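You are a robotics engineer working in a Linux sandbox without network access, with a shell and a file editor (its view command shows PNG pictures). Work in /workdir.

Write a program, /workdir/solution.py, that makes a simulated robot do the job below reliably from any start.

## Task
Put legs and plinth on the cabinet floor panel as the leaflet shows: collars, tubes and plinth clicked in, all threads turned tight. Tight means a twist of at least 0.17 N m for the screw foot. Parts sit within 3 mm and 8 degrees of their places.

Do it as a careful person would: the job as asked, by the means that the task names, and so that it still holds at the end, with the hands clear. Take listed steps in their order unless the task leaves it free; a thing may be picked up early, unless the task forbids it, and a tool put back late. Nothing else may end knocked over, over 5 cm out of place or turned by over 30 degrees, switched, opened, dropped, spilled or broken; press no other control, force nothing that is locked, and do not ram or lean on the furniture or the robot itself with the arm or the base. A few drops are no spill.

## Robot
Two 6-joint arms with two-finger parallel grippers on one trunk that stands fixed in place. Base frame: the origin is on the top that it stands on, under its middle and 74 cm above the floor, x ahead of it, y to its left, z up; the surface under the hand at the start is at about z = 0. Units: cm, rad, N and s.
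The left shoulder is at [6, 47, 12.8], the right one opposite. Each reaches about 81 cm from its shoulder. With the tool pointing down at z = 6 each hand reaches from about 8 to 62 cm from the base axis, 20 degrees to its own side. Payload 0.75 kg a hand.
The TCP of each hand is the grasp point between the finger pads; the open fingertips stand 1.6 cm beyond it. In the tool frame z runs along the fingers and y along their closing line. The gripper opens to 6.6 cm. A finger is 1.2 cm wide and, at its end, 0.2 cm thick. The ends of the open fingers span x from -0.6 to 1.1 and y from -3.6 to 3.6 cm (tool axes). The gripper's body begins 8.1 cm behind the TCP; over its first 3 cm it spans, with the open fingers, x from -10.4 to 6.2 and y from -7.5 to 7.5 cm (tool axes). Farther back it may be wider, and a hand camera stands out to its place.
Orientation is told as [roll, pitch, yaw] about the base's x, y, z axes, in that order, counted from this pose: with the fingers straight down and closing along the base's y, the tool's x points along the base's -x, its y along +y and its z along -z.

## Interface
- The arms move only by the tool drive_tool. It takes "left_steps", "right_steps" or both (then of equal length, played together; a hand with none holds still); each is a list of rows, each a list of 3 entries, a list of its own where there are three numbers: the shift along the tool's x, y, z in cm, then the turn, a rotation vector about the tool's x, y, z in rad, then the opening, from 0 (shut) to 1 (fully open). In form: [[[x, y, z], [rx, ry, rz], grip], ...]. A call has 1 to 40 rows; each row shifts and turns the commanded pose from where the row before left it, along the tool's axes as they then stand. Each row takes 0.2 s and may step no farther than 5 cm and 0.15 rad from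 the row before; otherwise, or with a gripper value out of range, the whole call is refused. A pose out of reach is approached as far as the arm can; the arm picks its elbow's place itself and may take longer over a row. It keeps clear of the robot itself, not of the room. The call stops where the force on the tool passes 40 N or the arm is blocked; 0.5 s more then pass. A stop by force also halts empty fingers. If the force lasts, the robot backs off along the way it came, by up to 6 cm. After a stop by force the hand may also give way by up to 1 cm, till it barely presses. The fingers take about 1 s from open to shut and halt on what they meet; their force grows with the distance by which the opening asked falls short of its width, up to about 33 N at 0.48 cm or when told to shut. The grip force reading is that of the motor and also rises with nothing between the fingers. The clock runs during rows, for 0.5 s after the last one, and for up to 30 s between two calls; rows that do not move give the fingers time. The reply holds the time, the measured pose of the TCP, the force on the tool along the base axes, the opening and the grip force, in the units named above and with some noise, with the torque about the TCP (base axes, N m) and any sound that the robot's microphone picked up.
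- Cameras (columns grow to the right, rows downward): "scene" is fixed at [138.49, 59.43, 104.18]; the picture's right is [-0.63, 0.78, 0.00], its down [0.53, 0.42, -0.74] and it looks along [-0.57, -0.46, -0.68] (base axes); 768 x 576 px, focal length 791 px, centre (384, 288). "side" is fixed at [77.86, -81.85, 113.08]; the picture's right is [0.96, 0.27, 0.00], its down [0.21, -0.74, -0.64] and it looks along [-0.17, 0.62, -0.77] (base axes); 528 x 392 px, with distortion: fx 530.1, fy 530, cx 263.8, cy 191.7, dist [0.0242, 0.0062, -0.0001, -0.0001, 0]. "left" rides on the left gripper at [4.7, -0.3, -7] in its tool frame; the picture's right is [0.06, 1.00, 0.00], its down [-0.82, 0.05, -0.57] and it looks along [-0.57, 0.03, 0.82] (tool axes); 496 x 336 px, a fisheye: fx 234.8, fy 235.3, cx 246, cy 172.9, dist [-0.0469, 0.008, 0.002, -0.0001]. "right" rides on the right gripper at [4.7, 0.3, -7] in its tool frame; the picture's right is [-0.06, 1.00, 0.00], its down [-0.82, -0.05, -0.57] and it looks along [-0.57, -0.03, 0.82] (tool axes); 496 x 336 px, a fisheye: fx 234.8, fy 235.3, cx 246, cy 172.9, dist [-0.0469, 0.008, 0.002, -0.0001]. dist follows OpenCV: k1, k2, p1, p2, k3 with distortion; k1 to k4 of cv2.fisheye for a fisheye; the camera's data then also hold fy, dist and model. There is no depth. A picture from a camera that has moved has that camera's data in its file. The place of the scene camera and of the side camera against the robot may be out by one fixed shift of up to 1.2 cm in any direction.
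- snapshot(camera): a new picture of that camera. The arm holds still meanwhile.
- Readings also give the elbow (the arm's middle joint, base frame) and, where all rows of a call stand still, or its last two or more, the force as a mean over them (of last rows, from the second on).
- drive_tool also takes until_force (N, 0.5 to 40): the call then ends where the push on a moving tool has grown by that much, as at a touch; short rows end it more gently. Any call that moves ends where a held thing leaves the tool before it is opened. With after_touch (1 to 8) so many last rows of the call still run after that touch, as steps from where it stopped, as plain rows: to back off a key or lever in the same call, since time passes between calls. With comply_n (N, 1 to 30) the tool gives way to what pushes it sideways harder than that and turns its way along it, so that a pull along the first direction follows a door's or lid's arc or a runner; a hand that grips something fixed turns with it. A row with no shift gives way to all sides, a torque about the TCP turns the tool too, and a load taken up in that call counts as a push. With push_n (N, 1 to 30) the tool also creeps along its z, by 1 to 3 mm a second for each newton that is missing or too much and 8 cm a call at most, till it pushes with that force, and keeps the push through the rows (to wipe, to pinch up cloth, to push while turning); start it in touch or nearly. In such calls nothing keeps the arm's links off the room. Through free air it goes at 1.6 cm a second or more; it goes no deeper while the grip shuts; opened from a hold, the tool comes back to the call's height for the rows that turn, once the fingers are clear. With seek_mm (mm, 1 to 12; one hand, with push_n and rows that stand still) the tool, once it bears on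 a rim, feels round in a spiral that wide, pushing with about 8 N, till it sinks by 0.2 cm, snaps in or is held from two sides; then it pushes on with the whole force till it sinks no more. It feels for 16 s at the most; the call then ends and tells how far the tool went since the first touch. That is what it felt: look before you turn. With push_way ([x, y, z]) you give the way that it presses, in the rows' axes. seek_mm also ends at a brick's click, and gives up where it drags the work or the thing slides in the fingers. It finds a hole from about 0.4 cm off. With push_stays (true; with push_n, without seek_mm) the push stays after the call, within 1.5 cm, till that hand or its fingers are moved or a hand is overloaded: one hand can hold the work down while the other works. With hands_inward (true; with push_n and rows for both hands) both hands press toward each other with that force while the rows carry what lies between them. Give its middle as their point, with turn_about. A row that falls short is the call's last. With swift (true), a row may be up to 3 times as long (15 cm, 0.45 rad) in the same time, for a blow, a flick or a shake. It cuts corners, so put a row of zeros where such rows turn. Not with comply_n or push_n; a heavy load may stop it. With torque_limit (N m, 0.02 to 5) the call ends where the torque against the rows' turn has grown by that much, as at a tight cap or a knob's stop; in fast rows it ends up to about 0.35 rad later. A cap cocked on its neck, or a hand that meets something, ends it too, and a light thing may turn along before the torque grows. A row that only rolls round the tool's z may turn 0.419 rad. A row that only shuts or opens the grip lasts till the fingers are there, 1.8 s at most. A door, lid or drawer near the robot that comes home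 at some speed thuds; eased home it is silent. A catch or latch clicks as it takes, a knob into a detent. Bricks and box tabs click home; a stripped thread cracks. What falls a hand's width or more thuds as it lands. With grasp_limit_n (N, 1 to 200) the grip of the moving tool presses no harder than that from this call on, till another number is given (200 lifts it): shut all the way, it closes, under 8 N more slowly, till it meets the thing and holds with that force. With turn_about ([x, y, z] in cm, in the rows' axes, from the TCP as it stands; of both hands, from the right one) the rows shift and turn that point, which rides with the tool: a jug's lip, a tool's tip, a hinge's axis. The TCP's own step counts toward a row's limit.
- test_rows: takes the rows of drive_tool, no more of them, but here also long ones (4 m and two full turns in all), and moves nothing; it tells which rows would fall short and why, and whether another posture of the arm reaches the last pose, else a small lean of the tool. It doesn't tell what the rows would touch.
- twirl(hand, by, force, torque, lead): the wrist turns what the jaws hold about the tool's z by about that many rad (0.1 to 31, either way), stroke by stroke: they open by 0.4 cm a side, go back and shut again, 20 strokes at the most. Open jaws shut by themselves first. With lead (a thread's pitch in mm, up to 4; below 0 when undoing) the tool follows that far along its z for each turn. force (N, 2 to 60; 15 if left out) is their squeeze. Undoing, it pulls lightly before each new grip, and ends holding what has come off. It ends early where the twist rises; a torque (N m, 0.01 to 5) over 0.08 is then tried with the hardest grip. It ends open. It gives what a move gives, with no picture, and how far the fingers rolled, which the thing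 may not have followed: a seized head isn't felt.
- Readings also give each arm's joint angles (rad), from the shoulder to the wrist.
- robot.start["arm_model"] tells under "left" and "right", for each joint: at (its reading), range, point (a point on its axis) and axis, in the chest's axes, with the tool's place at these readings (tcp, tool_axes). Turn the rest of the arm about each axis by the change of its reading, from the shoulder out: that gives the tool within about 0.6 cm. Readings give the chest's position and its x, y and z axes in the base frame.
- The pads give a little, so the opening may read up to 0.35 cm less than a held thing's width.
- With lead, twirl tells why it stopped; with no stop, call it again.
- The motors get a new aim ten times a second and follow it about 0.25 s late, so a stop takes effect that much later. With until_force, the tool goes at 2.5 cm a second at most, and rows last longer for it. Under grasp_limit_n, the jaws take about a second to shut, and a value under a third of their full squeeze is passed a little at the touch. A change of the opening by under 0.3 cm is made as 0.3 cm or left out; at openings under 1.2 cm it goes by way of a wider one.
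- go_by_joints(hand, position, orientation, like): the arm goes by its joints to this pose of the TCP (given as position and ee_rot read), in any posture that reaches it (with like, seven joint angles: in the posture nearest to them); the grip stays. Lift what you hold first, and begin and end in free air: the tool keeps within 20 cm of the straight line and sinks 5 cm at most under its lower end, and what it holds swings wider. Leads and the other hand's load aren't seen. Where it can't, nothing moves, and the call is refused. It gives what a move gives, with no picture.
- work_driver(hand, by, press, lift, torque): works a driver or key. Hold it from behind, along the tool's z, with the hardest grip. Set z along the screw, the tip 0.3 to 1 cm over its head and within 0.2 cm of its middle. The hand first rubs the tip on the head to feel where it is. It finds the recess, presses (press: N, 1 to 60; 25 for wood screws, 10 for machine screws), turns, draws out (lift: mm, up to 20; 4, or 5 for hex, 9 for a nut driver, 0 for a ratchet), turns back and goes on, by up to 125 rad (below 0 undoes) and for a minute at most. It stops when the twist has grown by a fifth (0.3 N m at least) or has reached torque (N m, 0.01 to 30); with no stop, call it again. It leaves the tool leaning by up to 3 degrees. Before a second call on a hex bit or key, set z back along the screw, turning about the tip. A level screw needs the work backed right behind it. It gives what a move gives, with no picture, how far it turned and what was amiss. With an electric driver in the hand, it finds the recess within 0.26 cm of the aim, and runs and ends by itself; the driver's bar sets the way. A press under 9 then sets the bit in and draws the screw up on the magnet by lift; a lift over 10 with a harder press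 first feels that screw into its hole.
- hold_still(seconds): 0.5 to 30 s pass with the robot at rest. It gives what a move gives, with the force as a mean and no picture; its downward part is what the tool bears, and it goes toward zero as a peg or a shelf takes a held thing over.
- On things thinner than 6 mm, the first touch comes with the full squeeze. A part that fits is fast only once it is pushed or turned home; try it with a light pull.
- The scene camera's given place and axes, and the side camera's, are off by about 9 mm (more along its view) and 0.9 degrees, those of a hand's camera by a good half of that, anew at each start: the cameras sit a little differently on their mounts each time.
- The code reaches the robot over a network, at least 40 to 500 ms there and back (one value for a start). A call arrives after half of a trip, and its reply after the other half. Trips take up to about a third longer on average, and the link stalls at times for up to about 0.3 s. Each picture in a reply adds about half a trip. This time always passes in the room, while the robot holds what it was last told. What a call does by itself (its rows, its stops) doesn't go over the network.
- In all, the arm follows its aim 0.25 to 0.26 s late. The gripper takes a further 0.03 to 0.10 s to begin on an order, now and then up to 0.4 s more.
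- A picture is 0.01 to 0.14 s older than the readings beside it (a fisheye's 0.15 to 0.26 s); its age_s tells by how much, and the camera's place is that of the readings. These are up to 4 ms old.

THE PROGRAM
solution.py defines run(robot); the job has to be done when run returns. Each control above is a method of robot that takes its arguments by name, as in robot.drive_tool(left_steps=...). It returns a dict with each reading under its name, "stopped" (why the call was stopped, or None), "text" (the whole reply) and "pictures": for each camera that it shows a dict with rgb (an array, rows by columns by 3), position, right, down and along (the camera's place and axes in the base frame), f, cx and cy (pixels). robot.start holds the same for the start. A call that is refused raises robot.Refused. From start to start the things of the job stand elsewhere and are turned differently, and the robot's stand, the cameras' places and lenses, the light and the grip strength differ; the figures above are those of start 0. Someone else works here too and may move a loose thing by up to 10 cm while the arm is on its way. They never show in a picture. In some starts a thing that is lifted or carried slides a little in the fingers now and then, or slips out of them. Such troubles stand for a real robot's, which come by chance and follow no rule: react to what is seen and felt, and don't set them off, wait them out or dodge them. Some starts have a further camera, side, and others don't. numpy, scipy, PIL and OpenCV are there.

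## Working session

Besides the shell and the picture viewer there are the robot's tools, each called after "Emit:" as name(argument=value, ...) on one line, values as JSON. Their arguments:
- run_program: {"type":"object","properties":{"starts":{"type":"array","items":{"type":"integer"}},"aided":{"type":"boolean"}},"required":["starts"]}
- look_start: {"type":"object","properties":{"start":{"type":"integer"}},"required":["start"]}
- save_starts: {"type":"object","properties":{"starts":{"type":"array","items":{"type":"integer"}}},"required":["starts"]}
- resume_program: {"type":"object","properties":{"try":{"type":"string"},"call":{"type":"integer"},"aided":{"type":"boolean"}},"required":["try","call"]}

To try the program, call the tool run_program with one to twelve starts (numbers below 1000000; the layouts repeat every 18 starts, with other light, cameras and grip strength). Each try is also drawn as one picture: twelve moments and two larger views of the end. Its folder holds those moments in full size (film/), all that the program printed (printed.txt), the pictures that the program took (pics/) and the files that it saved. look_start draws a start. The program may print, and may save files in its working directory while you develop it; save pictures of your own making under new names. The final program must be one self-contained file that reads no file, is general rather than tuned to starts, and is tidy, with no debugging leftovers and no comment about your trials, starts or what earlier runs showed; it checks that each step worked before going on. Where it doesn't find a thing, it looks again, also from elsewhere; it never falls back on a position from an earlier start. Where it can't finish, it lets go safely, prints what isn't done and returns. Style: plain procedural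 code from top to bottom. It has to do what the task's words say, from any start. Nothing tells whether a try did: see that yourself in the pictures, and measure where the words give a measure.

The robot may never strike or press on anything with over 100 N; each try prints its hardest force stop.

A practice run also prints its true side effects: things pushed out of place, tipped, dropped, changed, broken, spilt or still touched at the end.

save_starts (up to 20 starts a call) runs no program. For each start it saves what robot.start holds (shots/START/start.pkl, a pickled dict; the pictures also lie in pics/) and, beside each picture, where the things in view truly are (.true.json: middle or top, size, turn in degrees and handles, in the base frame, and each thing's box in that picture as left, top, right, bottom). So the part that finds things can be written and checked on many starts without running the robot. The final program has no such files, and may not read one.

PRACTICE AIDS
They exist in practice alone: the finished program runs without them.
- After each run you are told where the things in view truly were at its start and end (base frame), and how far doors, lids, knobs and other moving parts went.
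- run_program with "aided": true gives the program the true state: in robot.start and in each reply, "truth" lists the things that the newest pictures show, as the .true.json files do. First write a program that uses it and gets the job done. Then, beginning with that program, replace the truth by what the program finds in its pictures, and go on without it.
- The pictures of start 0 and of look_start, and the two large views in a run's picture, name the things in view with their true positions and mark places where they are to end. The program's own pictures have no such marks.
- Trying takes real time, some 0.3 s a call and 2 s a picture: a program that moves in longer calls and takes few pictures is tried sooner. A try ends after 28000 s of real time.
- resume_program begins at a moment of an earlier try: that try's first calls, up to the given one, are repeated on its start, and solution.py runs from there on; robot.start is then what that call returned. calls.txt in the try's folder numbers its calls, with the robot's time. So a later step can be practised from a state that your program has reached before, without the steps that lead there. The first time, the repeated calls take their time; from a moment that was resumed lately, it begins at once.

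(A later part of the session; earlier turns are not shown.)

Emit:
run_program(starts=[2016,2018,2021,2022,2023,2025,2026,2027,2028,2029,2032,2033])

```text
start 2016: the program ran to its end; ended at 2172 s after 988 calls; force stops 0; side effects: none; picture: runs/031_start2016/film.png
truly, at the start (base frame, cm): plinth clip middle [63.5, 31.7, 1.7], turned 90.0 degrees; plinth clip middle [63.5, 40.7, 1.7], turned 90.0 degrees; leg collar middle [66.7, -20.5, 2.6], turned 90.0 degrees; leg tube middle [66.7, -29.5, 5.0], turned 90.0 degrees; screw foot middle [52.5, 31.7, 3.0], turned 90.0 degrees; leg collar middle [58.9, -29.5, 2.6], turned 90.0 degrees; leg tube middle [58.9, -20.5, 5.0], turned 90.0 degrees; screw foot middle [43.8, 31.7, 3.0], turned 90.0 degrees; leg collar middle [51.1, -20.5, 2.6], turned 90.0 degrees; leg tube middle [51.1, -29.5, 5.0], turned 90.0 degrees; screw foot middle [52.5, 40.7, 3.0], turned 90.0 degrees; leg collar middle [43.3, -29.5, 2.6], turned 90.0 degrees; leg tube middle [43.3, -20.5, 5.0], turned 90.0 degrees; screw foot middle [43.8, 40.7, 3.0], turned 90.0 degrees; plinth middle [42.9, 5.5, 5.5], turned 90.0 degrees; leg leaflet middle [20.3, 3.0, 13.3], turned 78.0 degrees
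truly, at the end (base frame, cm): plinth clip middle [53.6, -8.2, 5.9], turned 87.0 degrees; plinth clip middle [54.4, 18.8, 5.9], turned 87.0 degrees; leg collar middle [55.3, 18.8, 3.4], turned 137.0 degrees; leg tube middle [64.8, 18.5, 7.2], turned 163.0 degrees; screw foot middle [55.3, 18.8, 10.6], turned 73.0 degrees; leg collar middle [64.0, -8.5, 3.4], turned 126.0 degrees; leg tube middle [64.0, -8.5, 7.2], turned 89.0 degrees; screw foot middle [64.8, 18.5, 10.6], turned 126.0 degrees; leg collar middle [54.5, -8.2, 3.4], turned 96.0 degrees; leg tube middle [54.5, -8.2, 7.2], turned 103.0 degrees; screw foot middle [54.5, -8.2, 10.6], turned 16.0 degrees; leg collar middle [64.8, 18.5, 3.4], turned 111.0 degrees; leg tube middle [55.3, 18.8, 7.2], turned 156.0 degrees; screw foot middle [64.0, -8.5, 10.6], turned 48.0 degrees; plinth middle [50.3, 5.4, 7.3], turned 88.0 degrees; grey kit board middle [55.1, 5.5, 1.6], turned 90.0 degrees

start 2018: the program ran to its end; ended at 2311 s after 1048 calls; force stops 0; side effects: none; picture: runs/031_start2018/film.png
truly, at the start (base frame, cm): plinth clip middle [63.5, 31.7, 1.7], turned 90.0 degrees; plinth clip middle [63.5, 40.7, 1.7], turned 90.0 degrees; leg collar middle [66.7, -20.5, 2.6], turned 90.0 degrees; leg tube middle [66.7, -29.5, 5.0], turned 90.0 degrees; screw foot middle [52.5, 31.7, 3.0], turned 90.0 degrees; leg collar middle [58.9, -29.5, 2.6], turned 90.0 degrees; leg tube middle [58.9, -20.5, 5.0], turned 90.0 degrees; screw foot middle [43.8, 31.7, 3.0], turned 90.0 degrees; leg collar middle [51.1, -20.5, 2.6], turned 90.0 degrees; leg tube middle [51.1, -29.5, 5.0], turned 90.0 degrees; screw foot middle [52.5, 40.7, 3.0], turned 90.0 degrees; leg collar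 middle [43.3, -29.5, 2.6], turned 90.0 degrees; leg tube middle [43.3, -20.5, 5.0], turned 90.0 degrees; screw foot middle [43.8, 40.7, 3.0], turned 90.0 degrees; plinth middle [42.9, 5.5, 5.5], turned 90.0 degrees; leg leaflet middle [17.2, 2.1, 13.3], turned 88.0 degrees
truly, at the end (base frame, cm): plinth clip middle [53.4, -8.5, 5.9], turned 88.0 degrees; plinth clip middle [54.3, 18.6, 5.9], turned 89.0 degrees; leg collar middle [55.3, 18.5, 3.4], turned -168.0 degrees; leg tube middle [64.8, 18.2, 7.2], turned 164.0 degrees; screw foot middle [55.3, 18.5, 10.6], turned 4.0 degrees; leg collar middle [63.9, -8.8, 3.4], turned 127.0 degrees; leg tube middle [63.9, -8.8, 7.2], turned 80.0 degrees; screw foot middle [64.8, 18.2, 10.6], turned 87.0 degrees; leg collar middle [54.4, -8.5, 3.4], turned 96.0 degrees; leg tube middle [54.4, -8.5, 7.2], turned 103.0 degrees; screw foot middle [54.4, -8.5, 10.6], turned -2.0 degrees; leg collar middle [64.8, 18.2, 3.4], turned 127.0 degrees; leg tube middle [55.3, 18.5, 7.2], turned 103.0 degrees; screw foot middle [63.9, -8.8, 10.6], turned 80.0 degrees; plinth middle [50.3, 5.2, 7.3], turned 88.0 degrees; grey kit board middle [55.1, 5.5, 1.6], turned 90.0 degrees

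start 2021: the program ran to its end; ended at 2433 s after 977 calls; force stops 0; side effects: none; picture: runs/031_start2021/film.png
truly, at the start (base frame, cm): plinth clip middle [63.5, 31.7, 1.7], turned 90.0 degrees; plinth clip middle [63.5, 40.7, 1.7], turned 90.0 degrees; leg collar middle [66.7, -20.5, 2.6], turned 90.0 degrees; leg tube middle [66.7, -29.5, 5.0], turned 90.0 degrees; screw foot middle [52.5, 31.7, 3.0], turned 90.0 degrees; leg collar middle [58.9, -29.5, 2.6], turned 90.0 degrees; leg tube middle [58.9, -20.5, 5.0], turned 90.0 degrees; screw foot middle [43.8, 31.7, 3.0], turned 90.0 degrees; leg collar middle [51.1, -20.5, 2.6], turned 90.0 degrees; leg tube middle [51.1, -29.5, 5.0], turned 90.0 degrees; screw foot middle [52.5, 40.7, 3.0], turned 90.0 degrees; leg collar middle [43.3, -29.5, 2.6], turned 90.0 degrees; leg tube middle [43.3, -20.5, 5.0], turned 90.0 degrees; screw foot middle [43.8, 40.7, 3.0], turned 90.0 degrees; plinth middle [42.9, 5.5, 5.5], turned 90.0 degrees; leg leaflet middle [17.6, 2.4, 13.3], turned 88.0 degrees
truly, at the end (base frame, cm): plinth clip middle [53.7, -8.4, 5.9], turned 91.0 degrees; plinth clip middle [54.2, 18.5, 5.9], turned 90.0 degrees; leg collar middle [55.2, 18.5, 3.4], turned 169.0 degrees; leg tube middle [64.7, 18.4, 7.2], turned 157.0 degrees; screw foot middle [55.2, 18.5, 10.6], turned 16.0 degrees; leg collar middle [64.2, -8.6, 3.4], turned 127.0 degrees; leg tube middle [64.2, -8.6, 7.2], turned 111.0 degrees; screw foot middle [64.7, 18.4, 10.6], turned 72.0 degrees; leg collar middle [54.7, -8.5, 3.4], turned 97.0 degrees; leg tube middle [54.7, -8.5, 7.2], turned 104.0 degrees; screw foot middle [54.7, -8.5, 10.6], turned 12.0 degrees; leg collar middle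 [64.7, 18.4, 3.4], turned 128.0 degrees; leg tube middle [55.2, 18.5, 7.2], turned 157.0 degrees; screw foot middle [64.2, -8.6, 10.6], turned 9.0 degrees; plinth middle [50.3, 5.1, 7.3], turned 89.0 degrees; grey kit board middle [55.1, 5.5, 1.6], turned 90.0 degrees

start 2022: the program ran to its end; ended at 2285 s after 973 calls; force stops 0; side effects: none; picture: runs/031_start2022/film.png
truly, at the start (base frame, cm): plinth clip middle [63.5, 31.7, 1.7], turned 90.0 degrees; plinth clip middle [63.5, 40.7, 1.7], turned 90.0 degrees; leg collar middle [66.7, -20.5, 2.6], turned 90.0 degrees; leg tube middle [66.7, -29.5, 5.0], turned 90.0 degrees; screw foot middle [52.5, 31.7, 3.0], turned 90.0 degrees; leg collar middle [58.9, -29.5, 2.6], turned 90.0 degrees; leg tube middle [58.9, -20.5, 5.0], turned 90.0 degrees; screw foot middle [43.8, 31.7, 3.0], turned 90.0 degrees; leg collar middle [51.1, -20.5, 2.6], turned 90.0 degrees; leg tube middle [51.1, -29.5, 5.0], turned 90.0 degrees; screw foot middle [52.5, 40.7, 3.0], turned 90.0 degrees; leg collar middle [43.3, -29.5, 2.6], turned 90.0 degrees; leg tube middle [43.3, -20.5, 5.0], turned 90.0 degrees; screw foot middle [43.8, 40.7, 3.0], turned 90.0 degrees; plinth middle [42.9, 5.5, 5.5], turned 90.0 degrees; leg leaflet middle [17.9, 5.1, 13.3], turned 88.0 degrees
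truly, at the end (base frame, cm): plinth clip middle [54.9, 18.7, 5.9], turned 87.0 degrees; plinth clip middle [54.0, -8.3, 5.9], turned 88.0 degrees; leg collar middle [55.8, 18.7, 3.4], turned 124.0 degrees; leg tube middle [65.3, 18.3, 7.2], turned 165.0 degrees; screw foot middle [55.8, 18.7, 10.6], turned 23.0 degrees; leg collar middle [64.4, -8.7, 3.4], turned 126.0 degrees; leg tube middle [64.4, -8.7, 7.2], turned 117.0 degrees; screw foot middle [65.3, 18.3, 10.6], turned 78.0 degrees; leg collar middle [54.9, -8.3, 3.4], turned 172.0 degrees; leg tube middle [54.9, -8.3, 7.2], turned 103.0 degrees; screw foot middle [54.9, -8.3, 10.6], turned 105.0 degrees; leg collar middle [65.3, 18.3, 3.4], turned 111.0 degrees; leg tube middle [55.8, 18.7, 7.2], turned 156.0 degrees; screw foot middle [64.4, -8.7, 10.6], turned 80.0 degrees; plinth middle [50.8, 5.3, 7.3], turned 88.0 degrees; grey kit board middle [55.1, 5.5, 1.6], turned 90.0 degrees

start 2023: the program ran to its end; ended at 847 s after 494 calls; force stops 0; side effects: none; picture: runs/031_start2023/film.png
truly, at the start (base frame, cm): plinth clip middle [63.5, 31.7, 1.7], turned 90.0 degrees; plinth clip middle [63.5, 40.7, 1.7], turned 90.0 degrees; leg collar middle [66.7, -20.5, 2.6], turned 90.0 degrees; leg tube middle [66.7, -29.5, 5.0], turned 90.0 degrees; screw foot middle [52.5, 31.7, 3.0], turned 90.0 degrees; leg collar middle [58.9, -29.5, 2.6], turned 90.0 degrees; leg tube middle [58.9, -20.5, 5.0], turned 90.0 degrees; screw foot middle [43.8, 31.7, 3.0], turned 90.0 degrees; leg collar middle [51.1, -20.5, 2.6], turned 90.0 degrees; leg tube middle [51.1, -29.5, 5.0], turned 90.0 degrees; screw foot middle [52.5, 40.7, 3.0], turned 90.0 degrees; leg collar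 middle [43.3, -29.5, 2.6], turned 90.0 degrees; leg tube middle [43.3, -20.5, 5.0], turned 90.0 degrees; screw foot middle [43.8, 40.7, 3.0], turned 90.0 degrees; plinth middle [42.9, 5.5, 5.5], turned 90.0 degrees; leg leaflet middle [20.1, 9.1, 13.3], turned 94.0 degrees
truly, at the end (base frame, cm): plinth clip middle [63.6, 31.7, 1.7], turned 90.0 degrees; plinth clip middle [63.6, 40.7, 1.7], turned 90.0 degrees; leg collar middle [55.7, 18.9, 3.4], turned -179.0 degrees; leg tube middle [65.2, 18.9, 7.2], turned 165.0 degrees; screw foot middle [52.5, 31.7, 3.0], turned 90.0 degrees; leg collar middle [65.0, -8.1, 3.4], turned 127.0 degrees; leg tube middle [65.0, -8.1, 7.2], turned 90.0 degrees; screw foot middle [43.8, 31.7, 3.0], turned 90.0 degrees; leg collar middle [55.5, -8.1, 3.4], turned 97.0 degrees; leg tube middle [55.5, -8.1, 7.2], turned 105.0 degrees; screw foot middle [52.5, 40.7, 3.0], turned 90.0 degrees; leg collar middle [65.2, 18.9, 3.4], turned 120.0 degrees; leg tube middle [55.7, 18.9, 7.2], turned 158.0 degrees; screw foot middle [43.8, 40.7, 3.0], turned 90.0 degrees; plinth middle [42.9, 5.5, 5.5], turned 90.0 degrees; leg leaflet middle [20.1, 9.1, 13.3], turned 94.0 degrees

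start 2025: the program ran to its end; ended at 2353 s after 952 calls; force stops 0; side effects: none; picture: runs/031_start2025/film.png
truly, at the start (base frame, cm): plinth clip middle [63.5, 31.7, 1.7], turned 90.0 degrees; plinth clip middle [63.5, 40.7, 1.7], turned 90.0 degrees; leg collar middle [66.7, -20.5, 2.6], turned 90.0 degrees; leg tube middle [66.7, -29.5, 5.0], turned 90.0 degrees; screw foot middle [52.5, 31.7, 3.0], turned 90.0 degrees; leg collar middle [58.9, -29.5, 2.6], turned 90.0 degrees; leg tube middle [58.9, -20.5, 5.0], turned 90.0 degrees; screw foot middle [43.8, 31.7, 3.0], turned 90.0 degrees; leg collar middle [51.1, -20.5, 2.6], turned 90.0 degrees; leg tube middle [51.1, -29.5, 5.0], turned 90.0 degrees; screw foot middle [52.5, 40.7, 3.0], turned 90.0 degrees; leg collar middle [43.3, -29.5, 2.6], turned 90.0 degrees; leg tube middle [43.3, -20.5, 5.0], turned 90.0 degrees; screw foot middle [43.8, 40.7, 3.0], turned 90.0 degrees; plinth middle [42.9, 5.5, 5.5], turned 90.0 degrees; leg leaflet middle [18.9, 2.9, 13.3], turned 94.0 degrees
truly, at the end (base frame, cm): plinth clip middle [53.7, -8.3, 5.9], turned 89.0 degrees; plinth clip middle [54.5, 18.6, 5.9], turned 88.0 degrees; leg collar middle [55.5, 18.6, 3.4], turned 170.0 degrees; leg tube middle [65.0, 18.3, 7.2], turned 165.0 degrees; screw foot middle [55.5, 18.6, 10.6], turned 15.0 degrees; leg collar middle [64.1, -8.7, 3.4], turned 161.0 degrees; leg tube middle [64.1, -8.7, 7.2], turned 110.0 degrees; screw foot middle [65.0, 18.3, 10.6], turned 119.0 degrees; leg collar middle [54.6, -8.4, 3.4], turned 95.0 degrees; leg tube middle [54.6, -8.4, 7.2], turned 103.0 degrees; screw foot middle [54.6, -8.4, 10.6], turned 12.0 degrees; leg collar middle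 [65.0, 18.3, 3.4], turned 126.0 degrees; leg tube middle [55.5, 18.6, 7.2], turned 112.0 degrees; screw foot middle [64.1, -8.7, 10.6], turned 89.0 degrees; plinth middle [50.5, 5.3, 7.3], turned 89.0 degrees; grey kit board middle [55.1, 5.5, 1.6], turned 90.0 degrees

start 2026: the program ran to its end; ended at 2099 s after 988 calls; force stops 0; side effects: none; picture: runs/031_start2026/film.png
truly, at the start (base frame, cm): plinth clip middle [63.5, 31.7, 1.7], turned 90.0 degrees; plinth clip middle [63.5, 40.7, 1.7], turned 90.0 degrees; leg collar middle [66.7, -20.5, 2.6], turned 90.0 degrees; leg tube middle [66.7, -29.5, 5.0], turned 90.0 degrees; screw foot middle [52.5, 31.7, 3.0], turned 90.0 degrees; leg collar middle [58.9, -29.5, 2.6], turned 90.0 degrees; leg tube middle [58.9, -20.5, 5.0], turned 90.0 degrees; screw foot middle [43.8, 31.7, 3.0], turned 90.0 degrees; leg collar middle [51.1, -20.5, 2.6], turned 90.0 degrees; leg tube middle [51.1, -29.5, 5.0], turned 90.0 degrees; screw foot middle [52.5, 40.7, 3.0], turned 90.0 degrees; leg collar middle [43.3, -29.5, 2.6], turned 90.0 degrees; leg tube middle [43.3, -20.5, 5.0], turned 90.0 degrees; screw foot middle [43.8, 40.7, 3.0], turned 90.0 degrees; plinth middle [42.9, 5.5, 5.5], turned 90.0 degrees; leg leaflet middle [22.3, 6.9, 13.3], turned 86.0 degrees
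truly, at the end (base frame, cm): plinth clip middle [54.3, -7.9, 5.9], turned 92.0 degrees; plinth clip middle [54.2, 19.0, 5.9], turned 88.0 degrees; leg collar middle [55.2, 19.1, 3.4], turned 157.0 degrees; leg tube middle [64.7, 19.1, 7.2], turned 167.0 degrees; screw foot middle [55.2, 19.1, 10.6], turned 58.0 degrees; leg collar middle [64.7, -7.9, 3.4], turned 128.0 degrees; leg tube middle [64.7, -7.9, 7.2], turned 136.0 degrees; screw foot middle [64.7, 19.1, 10.6], turned 127.0 degrees; leg collar middle [55.2, -7.9, 3.4], turned 97.0 degrees; leg tube middle [55.2, -7.9, 7.2], turned 105.0 degrees; screw foot middle [55.2, -7.9, 10.6], turned 106.0 degrees; leg collar middle [64.7, 19.1, 3.4], turned 113.0 degrees; leg tube middle [55.2, 19.1, 7.2], turned 159.0 degrees; screw foot middle [64.7, -7.9, 10.6], turned 51.0 degrees; plinth middle [50.6, 5.6, 7.3], turned 91.0 degrees; leg leaflet middle [22.3, 6.9, 13.3], turned 86.0 degrees

start 2027: the program ran to its end; ended at 2428 s after 978 calls; force stops 0; side effects: none; picture: runs/031_start2027/film.png
truly, at the start (base frame, cm): plinth clip middle [63.5, 31.7, 1.7], turned 90.0 degrees; plinth clip middle [63.5, 40.7, 1.7], turned 90.0 degrees; leg collar middle [66.7, -20.5, 2.6], turned 90.0 degrees; leg tube middle [66.7, -29.5, 5.0], turned 90.0 degrees; screw foot middle [52.5, 31.7, 3.0], turned 90.0 degrees; leg collar middle [58.9, -29.5, 2.6], turned 90.0 degrees; leg tube middle [58.9, -20.5, 5.0], turned 90.0 degrees; screw foot middle [43.8, 31.7, 3.0], turned 90.0 degrees; leg collar middle [51.1, -20.5, 2.6], turned 90.0 degrees; leg tube middle [51.1, -29.5, 5.0], turned 90.0 degrees; screw foot middle [52.5, 40.7, 3.0], turned 90.0 degrees; leg collar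 middle [43.3, -29.5, 2.6], turned 90.0 degrees; leg tube middle [43.3, -20.5, 5.0], turned 90.0 degrees; screw foot middle [43.8, 40.7, 3.0], turned 90.0 degrees; plinth middle [42.9, 5.5, 5.5], turned 90.0 degrees; leg leaflet middle [21.6, 5.6, 13.3], turned 92.0 degrees
truly, at the end (base frame, cm): plinth clip middle [53.3, -8.1, 5.9], turned 87.0 degrees; plinth clip middle [53.8, 18.9, 5.9], turned 87.0 degrees; leg collar middle [54.9, 18.9, 3.4], turned -168.0 degrees; leg tube middle [64.4, 18.6, 7.2], turned 164.0 degrees; screw foot middle [54.9, 18.9, 10.6], turned 15.0 degrees; leg collar middle [63.7, -8.4, 3.4], turned 126.0 degrees; leg tube middle [63.7, -8.4, 7.2], turned 82.0 degrees; screw foot middle [64.4, 18.6, 10.6], turned 86.0 degrees; leg collar middle [54.2, -8.1, 3.4], turned 96.0 degrees; leg tube middle [54.2, -8.1, 7.2], turned 103.0 degrees; screw foot middle [54.2, -8.1, 10.6], turned 105.0 degrees; leg collar middle [64.4, 18.6, 3.4], turned 138.0 degrees; leg tube middle [54.9, 18.9, 7.2], turned 156.0 degrees; screw foot middle [63.7, -8.4, 10.6], turned 80.0 degrees; plinth middle [50.0, 5.5, 7.3], turned 89.0 degrees; leg leaflet middle [21.6, 5.6, 13.3], turned 92.0 degrees

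start 2028: the program ran to its end; ended at 2045 s after 956 calls; force stops 0; side effects: none; picture: runs/031_start2028/film.png
truly, at the start (base frame, cm): plinth clip middle [63.5, 31.7, 1.7], turned 90.0 degrees; plinth clip middle [63.5, 40.7, 1.7], turned 90.0 degrees; leg collar middle [66.7, -20.5, 2.6], turned 90.0 degrees; leg tube middle [66.7, -29.5, 5.0], turned 90.0 degrees; screw foot middle [52.5, 31.7, 3.0], turned 90.0 degrees; leg collar middle [58.9, -29.5, 2.6], turned 90.0 degrees; leg tube middle [58.9, -20.5, 5.0], turned 90.0 degrees; screw foot middle [43.8, 31.7, 3.0], turned 90.0 degrees; leg collar middle [51.1, -20.5, 2.6], turned 90.0 degrees; leg tube middle [51.1, -29.5, 5.0], turned 90.0 degrees; screw foot middle [52.5, 40.7, 3.0], turned 90.0 degrees; leg collar middle [43.3, -29.5, 2.6], turned 90.0 degrees; leg tube middle [43.3, -20.5, 5.0], turned 90.0 degrees; screw foot middle [43.8, 40.7, 3.0], turned 90.0 degrees; plinth middle [42.9, 5.5, 5.5], turned 90.0 degrees; leg leaflet middle [22.9, 2.3, 13.3], turned 89.0 degrees
truly, at the end (base frame, cm): plinth clip middle [53.8, 18.8, 5.9], turned 89.0 degrees; plinth clip middle [54.3, -8.1, 5.9], turned 90.0 degrees; leg collar middle [64.7, -8.1, 3.4], turned 119.0 degrees; leg tube middle [64.3, 18.9, 7.2], turned 152.0 degrees; screw foot middle [64.3, 18.9, 10.6], turned 104.0 degrees; leg collar middle [54.8, 18.8, 3.4], turned 131.0 degrees; leg tube middle [54.8, 18.8, 7.2], turned 135.0 degrees; screw foot middle [54.8, 18.8, 10.6], turned 46.0 degrees; leg collar middle [55.2, -8.2, 3.4], turned 58.0 degrees; leg tube middle [55.2, -8.2, 7.2], turned 99.0 degrees; screw foot middle [64.7, -8.1, 10.6], turned 53.0 degrees; leg collar middle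 [64.3, 18.9, 3.4], turned 117.0 degrees; leg tube middle [64.7, -8.1, 7.2], turned 60.0 degrees; screw foot middle [55.2, -8.2, 10.6], turned 88.0 degrees; plinth middle [50.4, 5.3, 7.3], turned 91.0 degrees; grey kit board middle [55.1, 5.5, 1.6], turned 90.0 degrees

start 2029: the program ran to its end; ended at 2129 s after 978 calls; force stops 2, the hardest at 40 N; side effects: none; picture: runs/031_start2029/film.png
truly, at the start (base frame, cm): plinth clip middle [63.5, 31.7, 1.7], turned 90.0 degrees; plinth clip middle [63.5, 40.7, 1.7], turned 90.0 degrees; leg collar middle [66.7, -20.5, 2.6], turned 90.0 degrees; leg tube middle [66.7, -29.5, 5.0], turned 90.0 degrees; screw foot middle [52.5, 31.7, 3.0], turned 90.0 degrees; leg collar middle [58.9, -29.5, 2.6], turned 90.0 degrees; leg tube middle [58.9, -20.5, 5.0], turned 90.0 degrees; screw foot middle [43.8, 31.7, 3.0], turned 90.0 degrees; leg collar middle [51.1, -20.5, 2.6], turned 90.0 degrees; leg tube middle [51.1, -29.5, 5.0], turned 90.0 degrees; screw foot middle [52.5, 40.7, 3.0], turned 90.0 degrees; leg collar middle [43.3, -29.5, 2.6], turned 90.0 degrees; leg tube middle [43.3, -20.5, 5.0], turned 90.0 degrees; screw foot middle [43.8, 40.7, 3.0], turned 90.0 degrees; plinth middle [42.9, 5.5, 5.5], turned 90.0 degrees; leg leaflet middle [16.3, 4.0, 13.3], turned 91.0 degrees
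truly, at the end (base frame, cm): plinth clip middle [53.8, -8.3, 5.9], turned 88.0 degrees; plinth clip middle [54.8, 18.7, 5.9], turned 88.0 degrees; leg collar middle [55.7, 18.6, 3.4], turned 168.0 degrees; leg tube middle [65.2, 18.3, 7.2], turned 148.0 degrees; screw foot middle [55.7, 18.6, 10.6], turned 15.0 degrees; leg collar middle [64.2, -8.7, 3.4], turned 126.0 degrees; leg tube middle [64.2, -8.7, 7.2], turned 110.0 degrees; screw foot middle [65.2, 18.3, 10.6], turned 118.0 degrees; leg collar middle [54.7, -8.4, 3.4], turned 95.0 degrees; leg tube middle [54.7, -8.4, 7.2], turned 103.0 degrees; screw foot middle [54.7, -8.4, 10.6], turned -13.0 degrees; leg collar middle [65.2, 18.3, 3.4], turned 115.0 degrees; leg tube middle [55.7, 18.6, 7.2], turned 157.0 degrees; screw foot middle [64.2, -8.7, 10.6], turned 111.0 degrees; plinth middle [50.6, 5.3, 7.3], turned 88.0 degrees; grey kit board middle [55.1, 5.5, 1.6], turned 90.0 degrees

start 2032: the program ran to its end; ended at 2213 s after 995 calls; force stops 1, the hardest at 40 N; side effects: none; picture: runs/031_start2032/film.png
truly, at the start (base frame, cm): plinth clip middle [63.5, 31.7, 1.7], turned 90.0 degrees; plinth clip middle [63.5, 40.7, 1.7], turned 90.0 degrees; leg collar middle [66.7, -20.5, 2.6], turned 90.0 degrees; leg tube middle [66.7, -29.5, 5.0], turned 90.0 degrees; screw foot middle [52.5, 31.7, 3.0], turned 90.0 degrees; leg collar middle [58.9, -29.5, 2.6], turned 90.0 degrees; leg tube middle [58.9, -20.5, 5.0], turned 90.0 degrees; screw foot middle [43.8, 31.7, 3.0], turned 90.0 degrees; leg collar middle [51.1, -20.5, 2.6], turned 90.0 degrees; leg tube middle [51.1, -29.5, 5.0], turned 90.0 degrees; screw foot middle [52.5, 40.7, 3.0], turned 90.0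 degrees; leg collar middle [43.3, -29.5, 2.6], turned 90.0 degrees; leg tube middle [43.3, -20.5, 5.0], turned 90.0 degrees; screw foot middle [43.8, 40.7, 3.0], turned 90.0 degrees; plinth middle [42.9, 5.5, 5.5], turned 90.0 degrees; leg leaflet middle [19.7, 2.4, 13.3], turned 95.0 degrees
truly, at the end (base frame, cm): plinth clip middle [54.4, 18.9, 5.9], turned 90.0 degrees; plinth clip middle [54.4, -8.0, 5.9], turned 90.0 degrees; leg collar middle [55.4, 18.9, 3.4], turned 170.0 degrees; leg tube middle [64.9, 18.9, 7.2], turned 158.0 degrees; screw foot middle [55.4, 18.9, 10.6], turned 30.0 degrees; leg collar middle [64.8, -8.1, 3.4], turned 138.0 degrees; leg tube middle [64.8, -8.1, 7.2], turned 116.0 degrees; screw foot middle [64.9, 18.9, 10.6], turned 67.0 degrees; leg collar middle [55.3, -8.1, 3.4], turned 92.0 degrees; leg tube middle [55.3, -8.1, 7.2], turned 105.0 degrees; screw foot middle [55.3, -8.1, 10.6], turned 26.0 degrees; leg collar middle [64.9, 18.9, 3.4], turned 118.0 degrees; leg tube middle [55.4, 18.9, 7.2], turned 161.0 degrees; screw foot middle [64.8, -8.1, 10.6], turned 72.0 degrees; plinth middle [50.8, 5.4, 7.3], turned 90.0 degrees; grey kit board middle [55.1, 5.5, 1.6], turned 90.0 degrees

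start 2033: the program ran to its end; ended at 2268 s after 1039 calls; force stops 0; side effects: none; picture: runs/031_start2033/film.png
truly, at the start (base frame, cm): plinth clip middle [63.5, 31.7, 1.7], turned 90.0 degrees; plinth clip middle [63.5, 40.7, 1.7], turned 90.0 degrees; leg collar middle [66.7, -20.5, 2.6], turned 90.0 degrees; leg tube middle [66.7, -29.5, 5.0], turned 90.0 degrees; screw foot middle [52.5, 31.7, 3.0], turned 90.0 degrees; leg collar middle [58.9, -29.5, 2.6], turned 90.0 degrees; leg tube middle [58.9, -20.5, 5.0], turned 90.0 degrees; screw foot middle [43.8, 31.7, 3.0], turned 90.0 degrees; leg collar middle [51.1, -20.5, 2.6], turned 90.0 degrees; leg tube middle [51.1, -29.5, 5.0], turned 90.0 degrees; screw foot middle [52.5, 40.7, 3.0], turned 90.0 degrees; leg collar middle [43.3, -29.5, 2.6], turned 90.0 degrees; leg tube middle [43.3, -20.5, 5.0], turned 90.0 degrees; screw foot middle [43.8, 40.7, 3.0], turned 90.0 degrees; plinth middle [42.9, 5.5, 5.5], turned 90.0 degrees; leg leaflet middle [19.8, 4.0, 13.3], turned 96.0 degrees
truly, at the end (base frame, cm): plinth clip middle [54.7, 18.8, 5.9], turned 90.0 degrees; plinth clip middle [54.4, -8.2, 5.9], turned 91.0 degrees; leg collar middle [55.7, 18.8, 3.4], turned 149.0 degrees; leg tube middle [65.2, 18.6, 7.2], turned 167.0 degrees; screw foot middle [55.7, 18.8, 10.6], turned 29.0 degrees; leg collar middle [64.8, -8.3, 3.4], turned 127.0 degrees; leg tube middle [64.8, -8.3, 7.2], turned 81.0 degrees; screw foot middle [65.2, 18.6, 10.6], turned 125.0 degrees; leg collar middle [55.3, -8.2, 3.4], turned 97.0 degrees; leg tube middle [55.3, -8.2, 7.2], turned 104.0 degrees; screw foot middle [55.3, -8.2, 10.6], turned 27.0 degrees; leg collar middle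 [65.2, 18.6, 3.4], turned 126.0 degrees; leg tube middle [55.7, 18.8, 7.2], turned 170.0 degrees; screw foot middle [64.8, -8.3, 10.6], turned 59.0 degrees; plinth middle [50.9, 5.3, 7.3], turned 90.0 degrees; grey kit board middle [55.1, 5.5, 1.6], turned 90.0 degrees
```

```bash
cd /workdir; for r in runs/031_*; do echo "== $r"; grep -E "Setback|again|Not done|Legs|Going on|Looking from|drive t|Traceback" $r/log.txt | cut -c1-200; done
```

```text
== runs/031_start2016
  drive t 107.6 [66.51 19.9   5.58] F [2.7, -1.8, 26.0] w 4.05  ['heard: snap']
  drive t 263.6 [57.01 20.03  5.36] F [6.8, -3.8, 24.0] w 4.18  ['heard: snap']
  drive t 334.5 [66.07 -7.44  5.4 ] F [-2.9, -2.3, 12.1] w 4.14  ['heard: snap']
  drive t 399.4 [56.94 -7.16  5.46] F [13.5, 11.2, 23.2] w 4.18  ['heard: snap']
  drive t 474.9 [66.27 19.95  8.  ] F [1.9, -1.5, 30.1] w 3.23  ['heard: snap']
  drive t 537.4 [65.88 -7.65  8.22] F [22.1, 11.3, 25.0] w 3.25  ['heard: snap']
  drive t 608.8 [56.83 19.94  7.97] F [1.0, -1.4, 22.5] w 3.23  ['heard: snap']
  drive t 654.7 [56.77 -7.1   8.28] F [6.7, 4.2, 26.7] w 3.26  ['heard: snap']
Setback: a plinth is not where it was seen.
  drive t 2162.5 [50.5   6.4  11.35] F [1.8, -1.8, 15.4] w 1.15  ['heard: snap']
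Legs and plinth are fitted.
== runs/031_start2018
  drive t 100.4 [65.39 19.9   5.2 ] F [10.1, -6.4, 20.6] w 4.18  ['heard: snap']
  drive t 205.8 [55.89 19.82  5.33] F [-4.0, 0.6, 14.3] w 4.1  ['heard: snap']
  drive t 274.6 [65.38 -7.47  5.3 ] F [5.6, 4.9, 17.7] w 4.1  ['heard: snap']
  drive t 342.9 [55.95 -7.5   5.3 ] F [1.2, 0.1, 22.2] w 4.18  ['heard: snap']
  drive t 407.8 [65.17 19.86  7.97] F [-2.1, 1.6, 21.1] w 3.23  ['heard: snap']
  drive t 452.8 [65.15 -7.75  8.02] F [-2.0, -1.2, 16.2] w 3.27  ['heard: snap']
  drive t 519.5 [55.88 19.76  8.22] F [6.3, -3.7, 23.4] w 3.27  ['heard: snap']
  drive t 560.5 [55.93 -7.46  8.18] F [7.4, 6.6, 27.5] w 3.27  ['heard: snap']
  again 0.0 0.0
  again 0.0 0.0
  again 0.0 0.0
Setback: a foot does not get tight.
  drive t 2301.9 [49.54  5.77 11.68] F [14.6, -10.9, 22.3] w 1.18  ['heard: snap']
Legs and plinth are fitted.
== runs/031_start2021
  drive t 131.4 [66.08 19.61  5.45] F [-6.5, 3.7, 21.6] w 4.17  ['heard: snap']
  drive t 327.5 [56.36 19.66  5.35] F [-0.4, -0.2, 21.7] w 4.12  ['heard: snap']
  drive t 415.4 [66.05 -7.65  5.25] F [16.5, 11.4, 21.0] w 4.14  ['heard: snap']
  drive t 493.3 [56.84 -7.56  5.59] F [-1.4, -1.0, 12.4] w 4.17  ['heard: snap']
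  drive t 580.4 [66.01 19.58  8.3 ] F [7.1, -3.9, 21.0] w 3.28  ['heard: snap']
  drive t 633.3 [65.91 -7.73  8.24] F [10.8, 7.0, 23.2] w 3.25  ['heard: snap']
  drive t 715.8 [56.2  19.67  7.85] F [4.2, -1.3, 23.2] w 3.22  ['heard: snap']
  drive t 761.7 [56.47 -7.65  8.09] F [0.6, 1.0, 20.2] w 3.25  ['heard: snap']
  drive t 2421.0 [50.42  5.63 11.22] F [14.3, -11.8, 22.2] w 1.15  ['heard: snap']
Legs and plinth are fitted.
== runs/031_start2022
  drive t 127.9 [65.65 17.89  5.59] F [12.1, -6.9, 24.4] w 4.06  ['heard: snap']
  drive t 265.0 [55.96 18.22  5.38] F [2.5, -0.6, 19.8] w 4.19  ['heard: snap']
  drive t 343.8 [65.42 -9.22  5.34] F [18.0, 12.2, 24.9] w 4.12  ['heard: snap']
Setback: a collar is not where it was seen.
  drive t 464.1 [55.94 -9.09  5.3 ] F [4.3, 2.7, 22.5] w 4.06  ['heard: snap']
  drive t 540.3 [65.32 17.98  8.12] F [6.8, -3.9, 26.1] w 3.22  ['heard: snap']
  drive t 588.7 [64.89 -9.55  7.86] F [13.4, 9.5, 27.0] w 3.25  ['heard: snap']
  drive t 663.5 [55.81 18.11  8.04] F [8.7, -4.7, 23.7] w 3.22  ['heard: snap']
  drive t 706.7 [55.8  -9.24  7.98] F [7.5, 6.4, 27.1] w 3.25  ['heard: snap']
  drive t 2273.4 [50.07  4.58 11.36] F [15.6, -11.6, 34.3] w 1.15  ['heard: snap']
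Legs and plinth are fitted.
== runs/031_start2023
  drive t 134.9 [65.24 19.62  5.55] F [10.7, -5.5, 25.2] w 4.14  ['heard: snap']
  drive t 239.7 [55.62 19.62  5.22] F [3.4, -4.2, 16.7] w 4.1  ['heard: snap']
  drive t 319.9 [64.94 -7.75  5.37] F [-1.2, -0.5, 24.0] w 4.14  ['heard: snap']
  drive t 384.9 [55.73 -7.58  5.46] F [11.0, 7.5, 22.4] w 4.18  ['heard: snap']
  drive t 448.9 [65.13 19.56  8.02] F [9.3, -3.9, 18.6] w 3.23  ['heard: snap']
  drive t 510.6 [64.9  -7.93  8.2 ] F [2.6, 3.5, 22.3] w 3.27  ['heard: snap']
  drive t 584.9 [55.62 19.58  8.04] F [6.3, -2.8, 29.7] w 3.23  ['heard: snap']
  drive t 620.5 [55.62 -7.6   8.18] F [13.8, 10.1, 27.2] w 3.27  ['heard: snap']
Setback: a clip is not where it was seen.
Setback: a clip is not where it was seen.
Setback: a clip is not where it was seen.
Setback: a clip is not where it was seen.
Setback: a clip is not where it was seen.
Not done: clip 1, clip 3, foot 2, foot 1, foot 4, foot 3, plinth.
== runs/031_start2025
  drive t 120.1 [65.63 18.52  5.31] F [11.2, -4.3, 17.2] w 4.18  ['heard: snap']
  drive t 254.9 [56.   18.48  5.33] F [2.3, -2.6, 17.8] w 4.14  ['heard: snap']
Setback: the right hand's picture does not match the kit.
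Setback: a collar is not where it was seen.
  drive t 387.7 [65.54 -8.8   5.16] F [-9.3, -5.4, 24.0] w 4.08  ['heard: snap']
  drive t 464.2 [56.29 -8.8   5.38] F [-3.4, -2.1, 16.7] w 4.18  ['heard: snap']
  drive t 555.0 [65.47 18.46  7.86] F [14.7, -6.4, 29.1] w 3.22  ['heard: snap']
  drive t 637.6 [65.55 -8.93  8.14] F [11.6, 7.9, 23.4] w 3.24  ['heard: snap']
  drive t 719.5 [56.09 18.32  8.16] F [-3.2, 2.8, 16.9] w 3.22  ['heard: snap']
  drive t 761.3 [56.1  -8.87  8.11] F [2.0, 1.2, 19.7] w 3.24  ['heard: snap']
  drive t 2341.1 [50.08  4.69 11.48] F [6.2, -6.2, 28.4] w 1.16  ['heard: snap']
Legs and plinth are fitted.
== runs/031_start2026
  drive t 107.6 [64.57 20.25  5.54] F [8.2, -4.9, 21.2] w 4.07  ['heard: snap']
  drive t 223.2 [55.07 20.28  5.44] F [12.7, -6.0, 24.4] w 4.16  ['heard: snap']
  drive t 302.3 [64.44 -7.01  5.38] F [8.7, 6.1, 24.1] w 4.14  ['heard: snap']
  drive t 399.2 [55.14 -6.9   5.36] F [8.7, 7.9, 30.9] w 4.18  ['heard: snap']
  drive t 468.6 [64.5  20.18  8.04] F [7.6, -4.8, 25.7] w 3.21  ['heard: snap']
  drive t 535.2 [64.29 -7.13  7.86] F [3.7, 3.7, 12.9] w 3.26  ['heard: snap']
  drive t 610.2 [54.99 20.33  8.24] F [6.5, -4.7, 19.6] w 3.23  ['heard: snap']
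  drive t 649.1 [55.01 -6.92  7.88] F [13.9, 10.3, 31.6] w 3.26  ['heard: snap']
  drive t 2088.8 [49.09  6.98 11.46] F [1.3, -0.3, 16.4] w 1.17  ['heard: snap']
Legs and plinth are fitted.
== runs/031_start2027
  drive t 119.2 [65.95 19.62  5.4 ] F [9.7, -5.3, 25.9] w 4.11  ['heard: snap']
  drive t 243.4 [56.48 19.59  5.46] F [3.2, -3.5, 21.1] w 4.11  ['heard: snap']
  drive t 324.3 [65.71 -7.77  5.32] F [3.6, 2.8, 14.5] w 4.15  ['heard: snap']
  drive t 399.1 [56.38 -7.6   5.49] F [11.9, 9.2, 25.6] w 4.18  ['heard: snap']
  drive t 471.8 [66.   19.51  8.23] F [11.2, -5.1, 24.9] w 3.26  ['heard: snap']
  drive t 524.9 [65.41 -8.09  8.18] F [9.4, 5.0, 20.5] w 3.26  ['heard: snap']
  drive t 601.7 [56.52 19.6   8.18] F [-0.7, -1.0, 16.7] w 3.23  ['heard: snap']
  drive t 649.5 [56.19 -7.68  8.33] F [8.5, 6.1, 28.9] w 3.26  ['heard: snap']
  again 0.0 0.0
  drive t 2415.7 [49.82  6.37 11.42] F [-10.2, 3.9, 15.8] w 1.16  ['heard: snap']
Legs and plinth are fitted.
== runs/031_start2028
  drive t 101.8 [64.82 21.72  5.27] F [14.7, -6.0, 18.8] w 4.1  ['heard: snap']
  drive t 232.3 [55.38 21.92  5.4 ] F [-4.2, 2.4, 14.4] w 4.12  ['heard: snap']
  drive t 301.7 [64.32 -5.67  5.28] F [19.0, 11.4, 19.4] w 4.19  ['heard: snap']
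  drive t 361.5 [54.85 -5.73  5.15] F [5.1, 2.7, 20.8] w 4.12  ['heard: snap']
  drive t 433.5 [64.69 21.72  7.89] F [7.0, -3.4, 22.4] w 3.22  ['heard: snap']
  drive t 503.7 [64.35 -5.67  8.05] F [11.5, 7.4, 26.5] w 3.22  ['heard: snap']
  drive t 574.1 [55.37 21.78  8.19] F [-3.7, 2.3, 18.1] w 3.24  ['heard: snap']
  drive t 612.5 [54.92 -5.36  8.25] F [16.8, 13.5, 26.7] w 3.22  ['heard: snap']
Setback: a clip is not where it was seen.
  drive t 2035.2 [49.27  8.36 11.58] F [12.6, -9.6, 28.8] w 1.16  ['heard: snap']
Legs and plinth are fitted.
== runs/031_start2029
  drive t 100.6 [66.47 18.93  5.39] F [-2.6, 1.4, -6.9] w 4.14  ['heard: snap']
  drive t 102.9 [65.91 19.2   5.42] F [-17.5, 8.0, -5.8] w 4.12 stopped in row 3 (left hand): the force on the tool passed its limit at 40 N (the readings []
  drive t 104.6 [65.96 19.16  5.39] F [-11.7, 5.5, -2.5] w 4.12 stopped in row 4 (left hand): the force on the tool passed its limit at 40 N (the readings []
  drive t 232.4 [56.7  19.01  5.45] F [4.2, -1.8, 26.2] w 4.12  ['heard: snap']
  drive t 300.2 [66.44 -8.15  5.33] F [13.8, 8.8, 16.8] w 4.12  ['heard: snap']
  drive t 362.4 [57.22 -8.11  5.36] F [-7.0, -6.3, 11.0] w 4.18  ['heard: snap']
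  drive t 437.2 [66.26 19.08  8.  ] F [16.5, -7.4, 31.0] w 3.25  ['heard: snap']
  drive t 523.0 [66.09 -8.28  7.99] F [-4.7, -4.7, 18.8] w 3.23  ['heard: snap']
  drive t 608.7 [56.42 19.04  7.91] F [7.1, -4.4, 25.3] w 3.21  ['heard: snap']
  drive t 648.5 [56.92 -8.18  8.23] F [11.7, 10.4, 25.7] w 3.27  ['heard: snap']
  drive t 2119.3 [51.06  5.11 11.55] F [15.4, -11.2, 32.3] w 1.16  ['heard: snap']
Legs and plinth are fitted.
== runs/031_start2032
  drive t 141.2 [64.49 20.02  5.27] F [15.7, -8.3, 25.1] w 4.12  ['heard: snap']
  drive t 258.9 [55.02 20.1   4.95] F [11.2, -6.4, 19.1] w 4.12  ['heard: snap']
  drive t 335.3 [64.08 -7.36  5.24] F [21.6, 12.0, 22.6] w 4.12  ['heard: snap']
  drive t 411.5 [54.7  -7.15  5.33] F [12.1, 9.9, 19.7] w 4.17  ['heard: snap']
  drive t 495.0 [64.37 19.96  7.86] F [-7.3, 4.6, 17.9] w 3.25  ['heard: snap']
  drive t 564.0 [63.99 -7.36  8.35] F [-3.0, -2.0, 21.7] w 3.23  ['heard: snap']
  drive t 639.0 [54.83 20.    7.76] F [-0.9, 0.3, 21.1] w 3.22  ['heard: snap']
  drive t 680.8 [54.6  -7.21  7.97] F [8.7, 8.1, 20.6] w 3.25  ['heard: snap']
  drive t 887.1 [63.78 -7.75 13.73] F [-13.2, -4.3, -4.7] w 4.98 stopped in row 3 (right hand): the force on the tool passed its limit at 40 N (the reading []
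  drive t 2201.6 [49.29  6.83 11.22] F [2.7, -3.6, 30.4] w 1.16  ['heard: snap']
Legs and plinth are fitted.
== runs/031_start2033
  drive t 107.0 [65.55 18.73  5.13] F [12.7, -5.5, 18.7] w 4.19  ['heard: snap']
  drive t 212.1 [56.09 18.85  5.2 ] F [2.4, -0.8, 20.3] w 4.06  ['heard: snap']
  drive t 280.6 [65.16 -8.65  5.29] F [1.8, 2.3, 11.1] w 4.12  ['heard: snap']
  drive t 348.1 [55.89 -8.52  5.52] F [10.5, 8.1, 26.3] w 4.19  ['heard: snap']
  drive t 422.8 [65.58 18.58  8.14] F [-4.2, 2.6, 19.7] w 3.23  ['heard: snap']
  drive t 467.0 [65.08 -8.82  8.13] F [-2.5, -1.9, 18.6] w 3.23  ['heard: snap']
  drive t 538.7 [56.03 18.79  7.97] F [-5.0, 4.1, 24.1] w 3.23  ['heard: snap']
  drive t 580.3 [55.87 -8.45  8.28] F [-2.2, -2.3, 27.2] w 3.23  ['heard: snap']
Setback: a plinth is not where it was seen.
Setback: a plinth is not where it was seen.
  drive t 2258.1 [50.3   5.32 11.16] F [16.9, -11.7, 22.4] w 1.16  ['heard: snap']
Legs and plinth are fitted.
```

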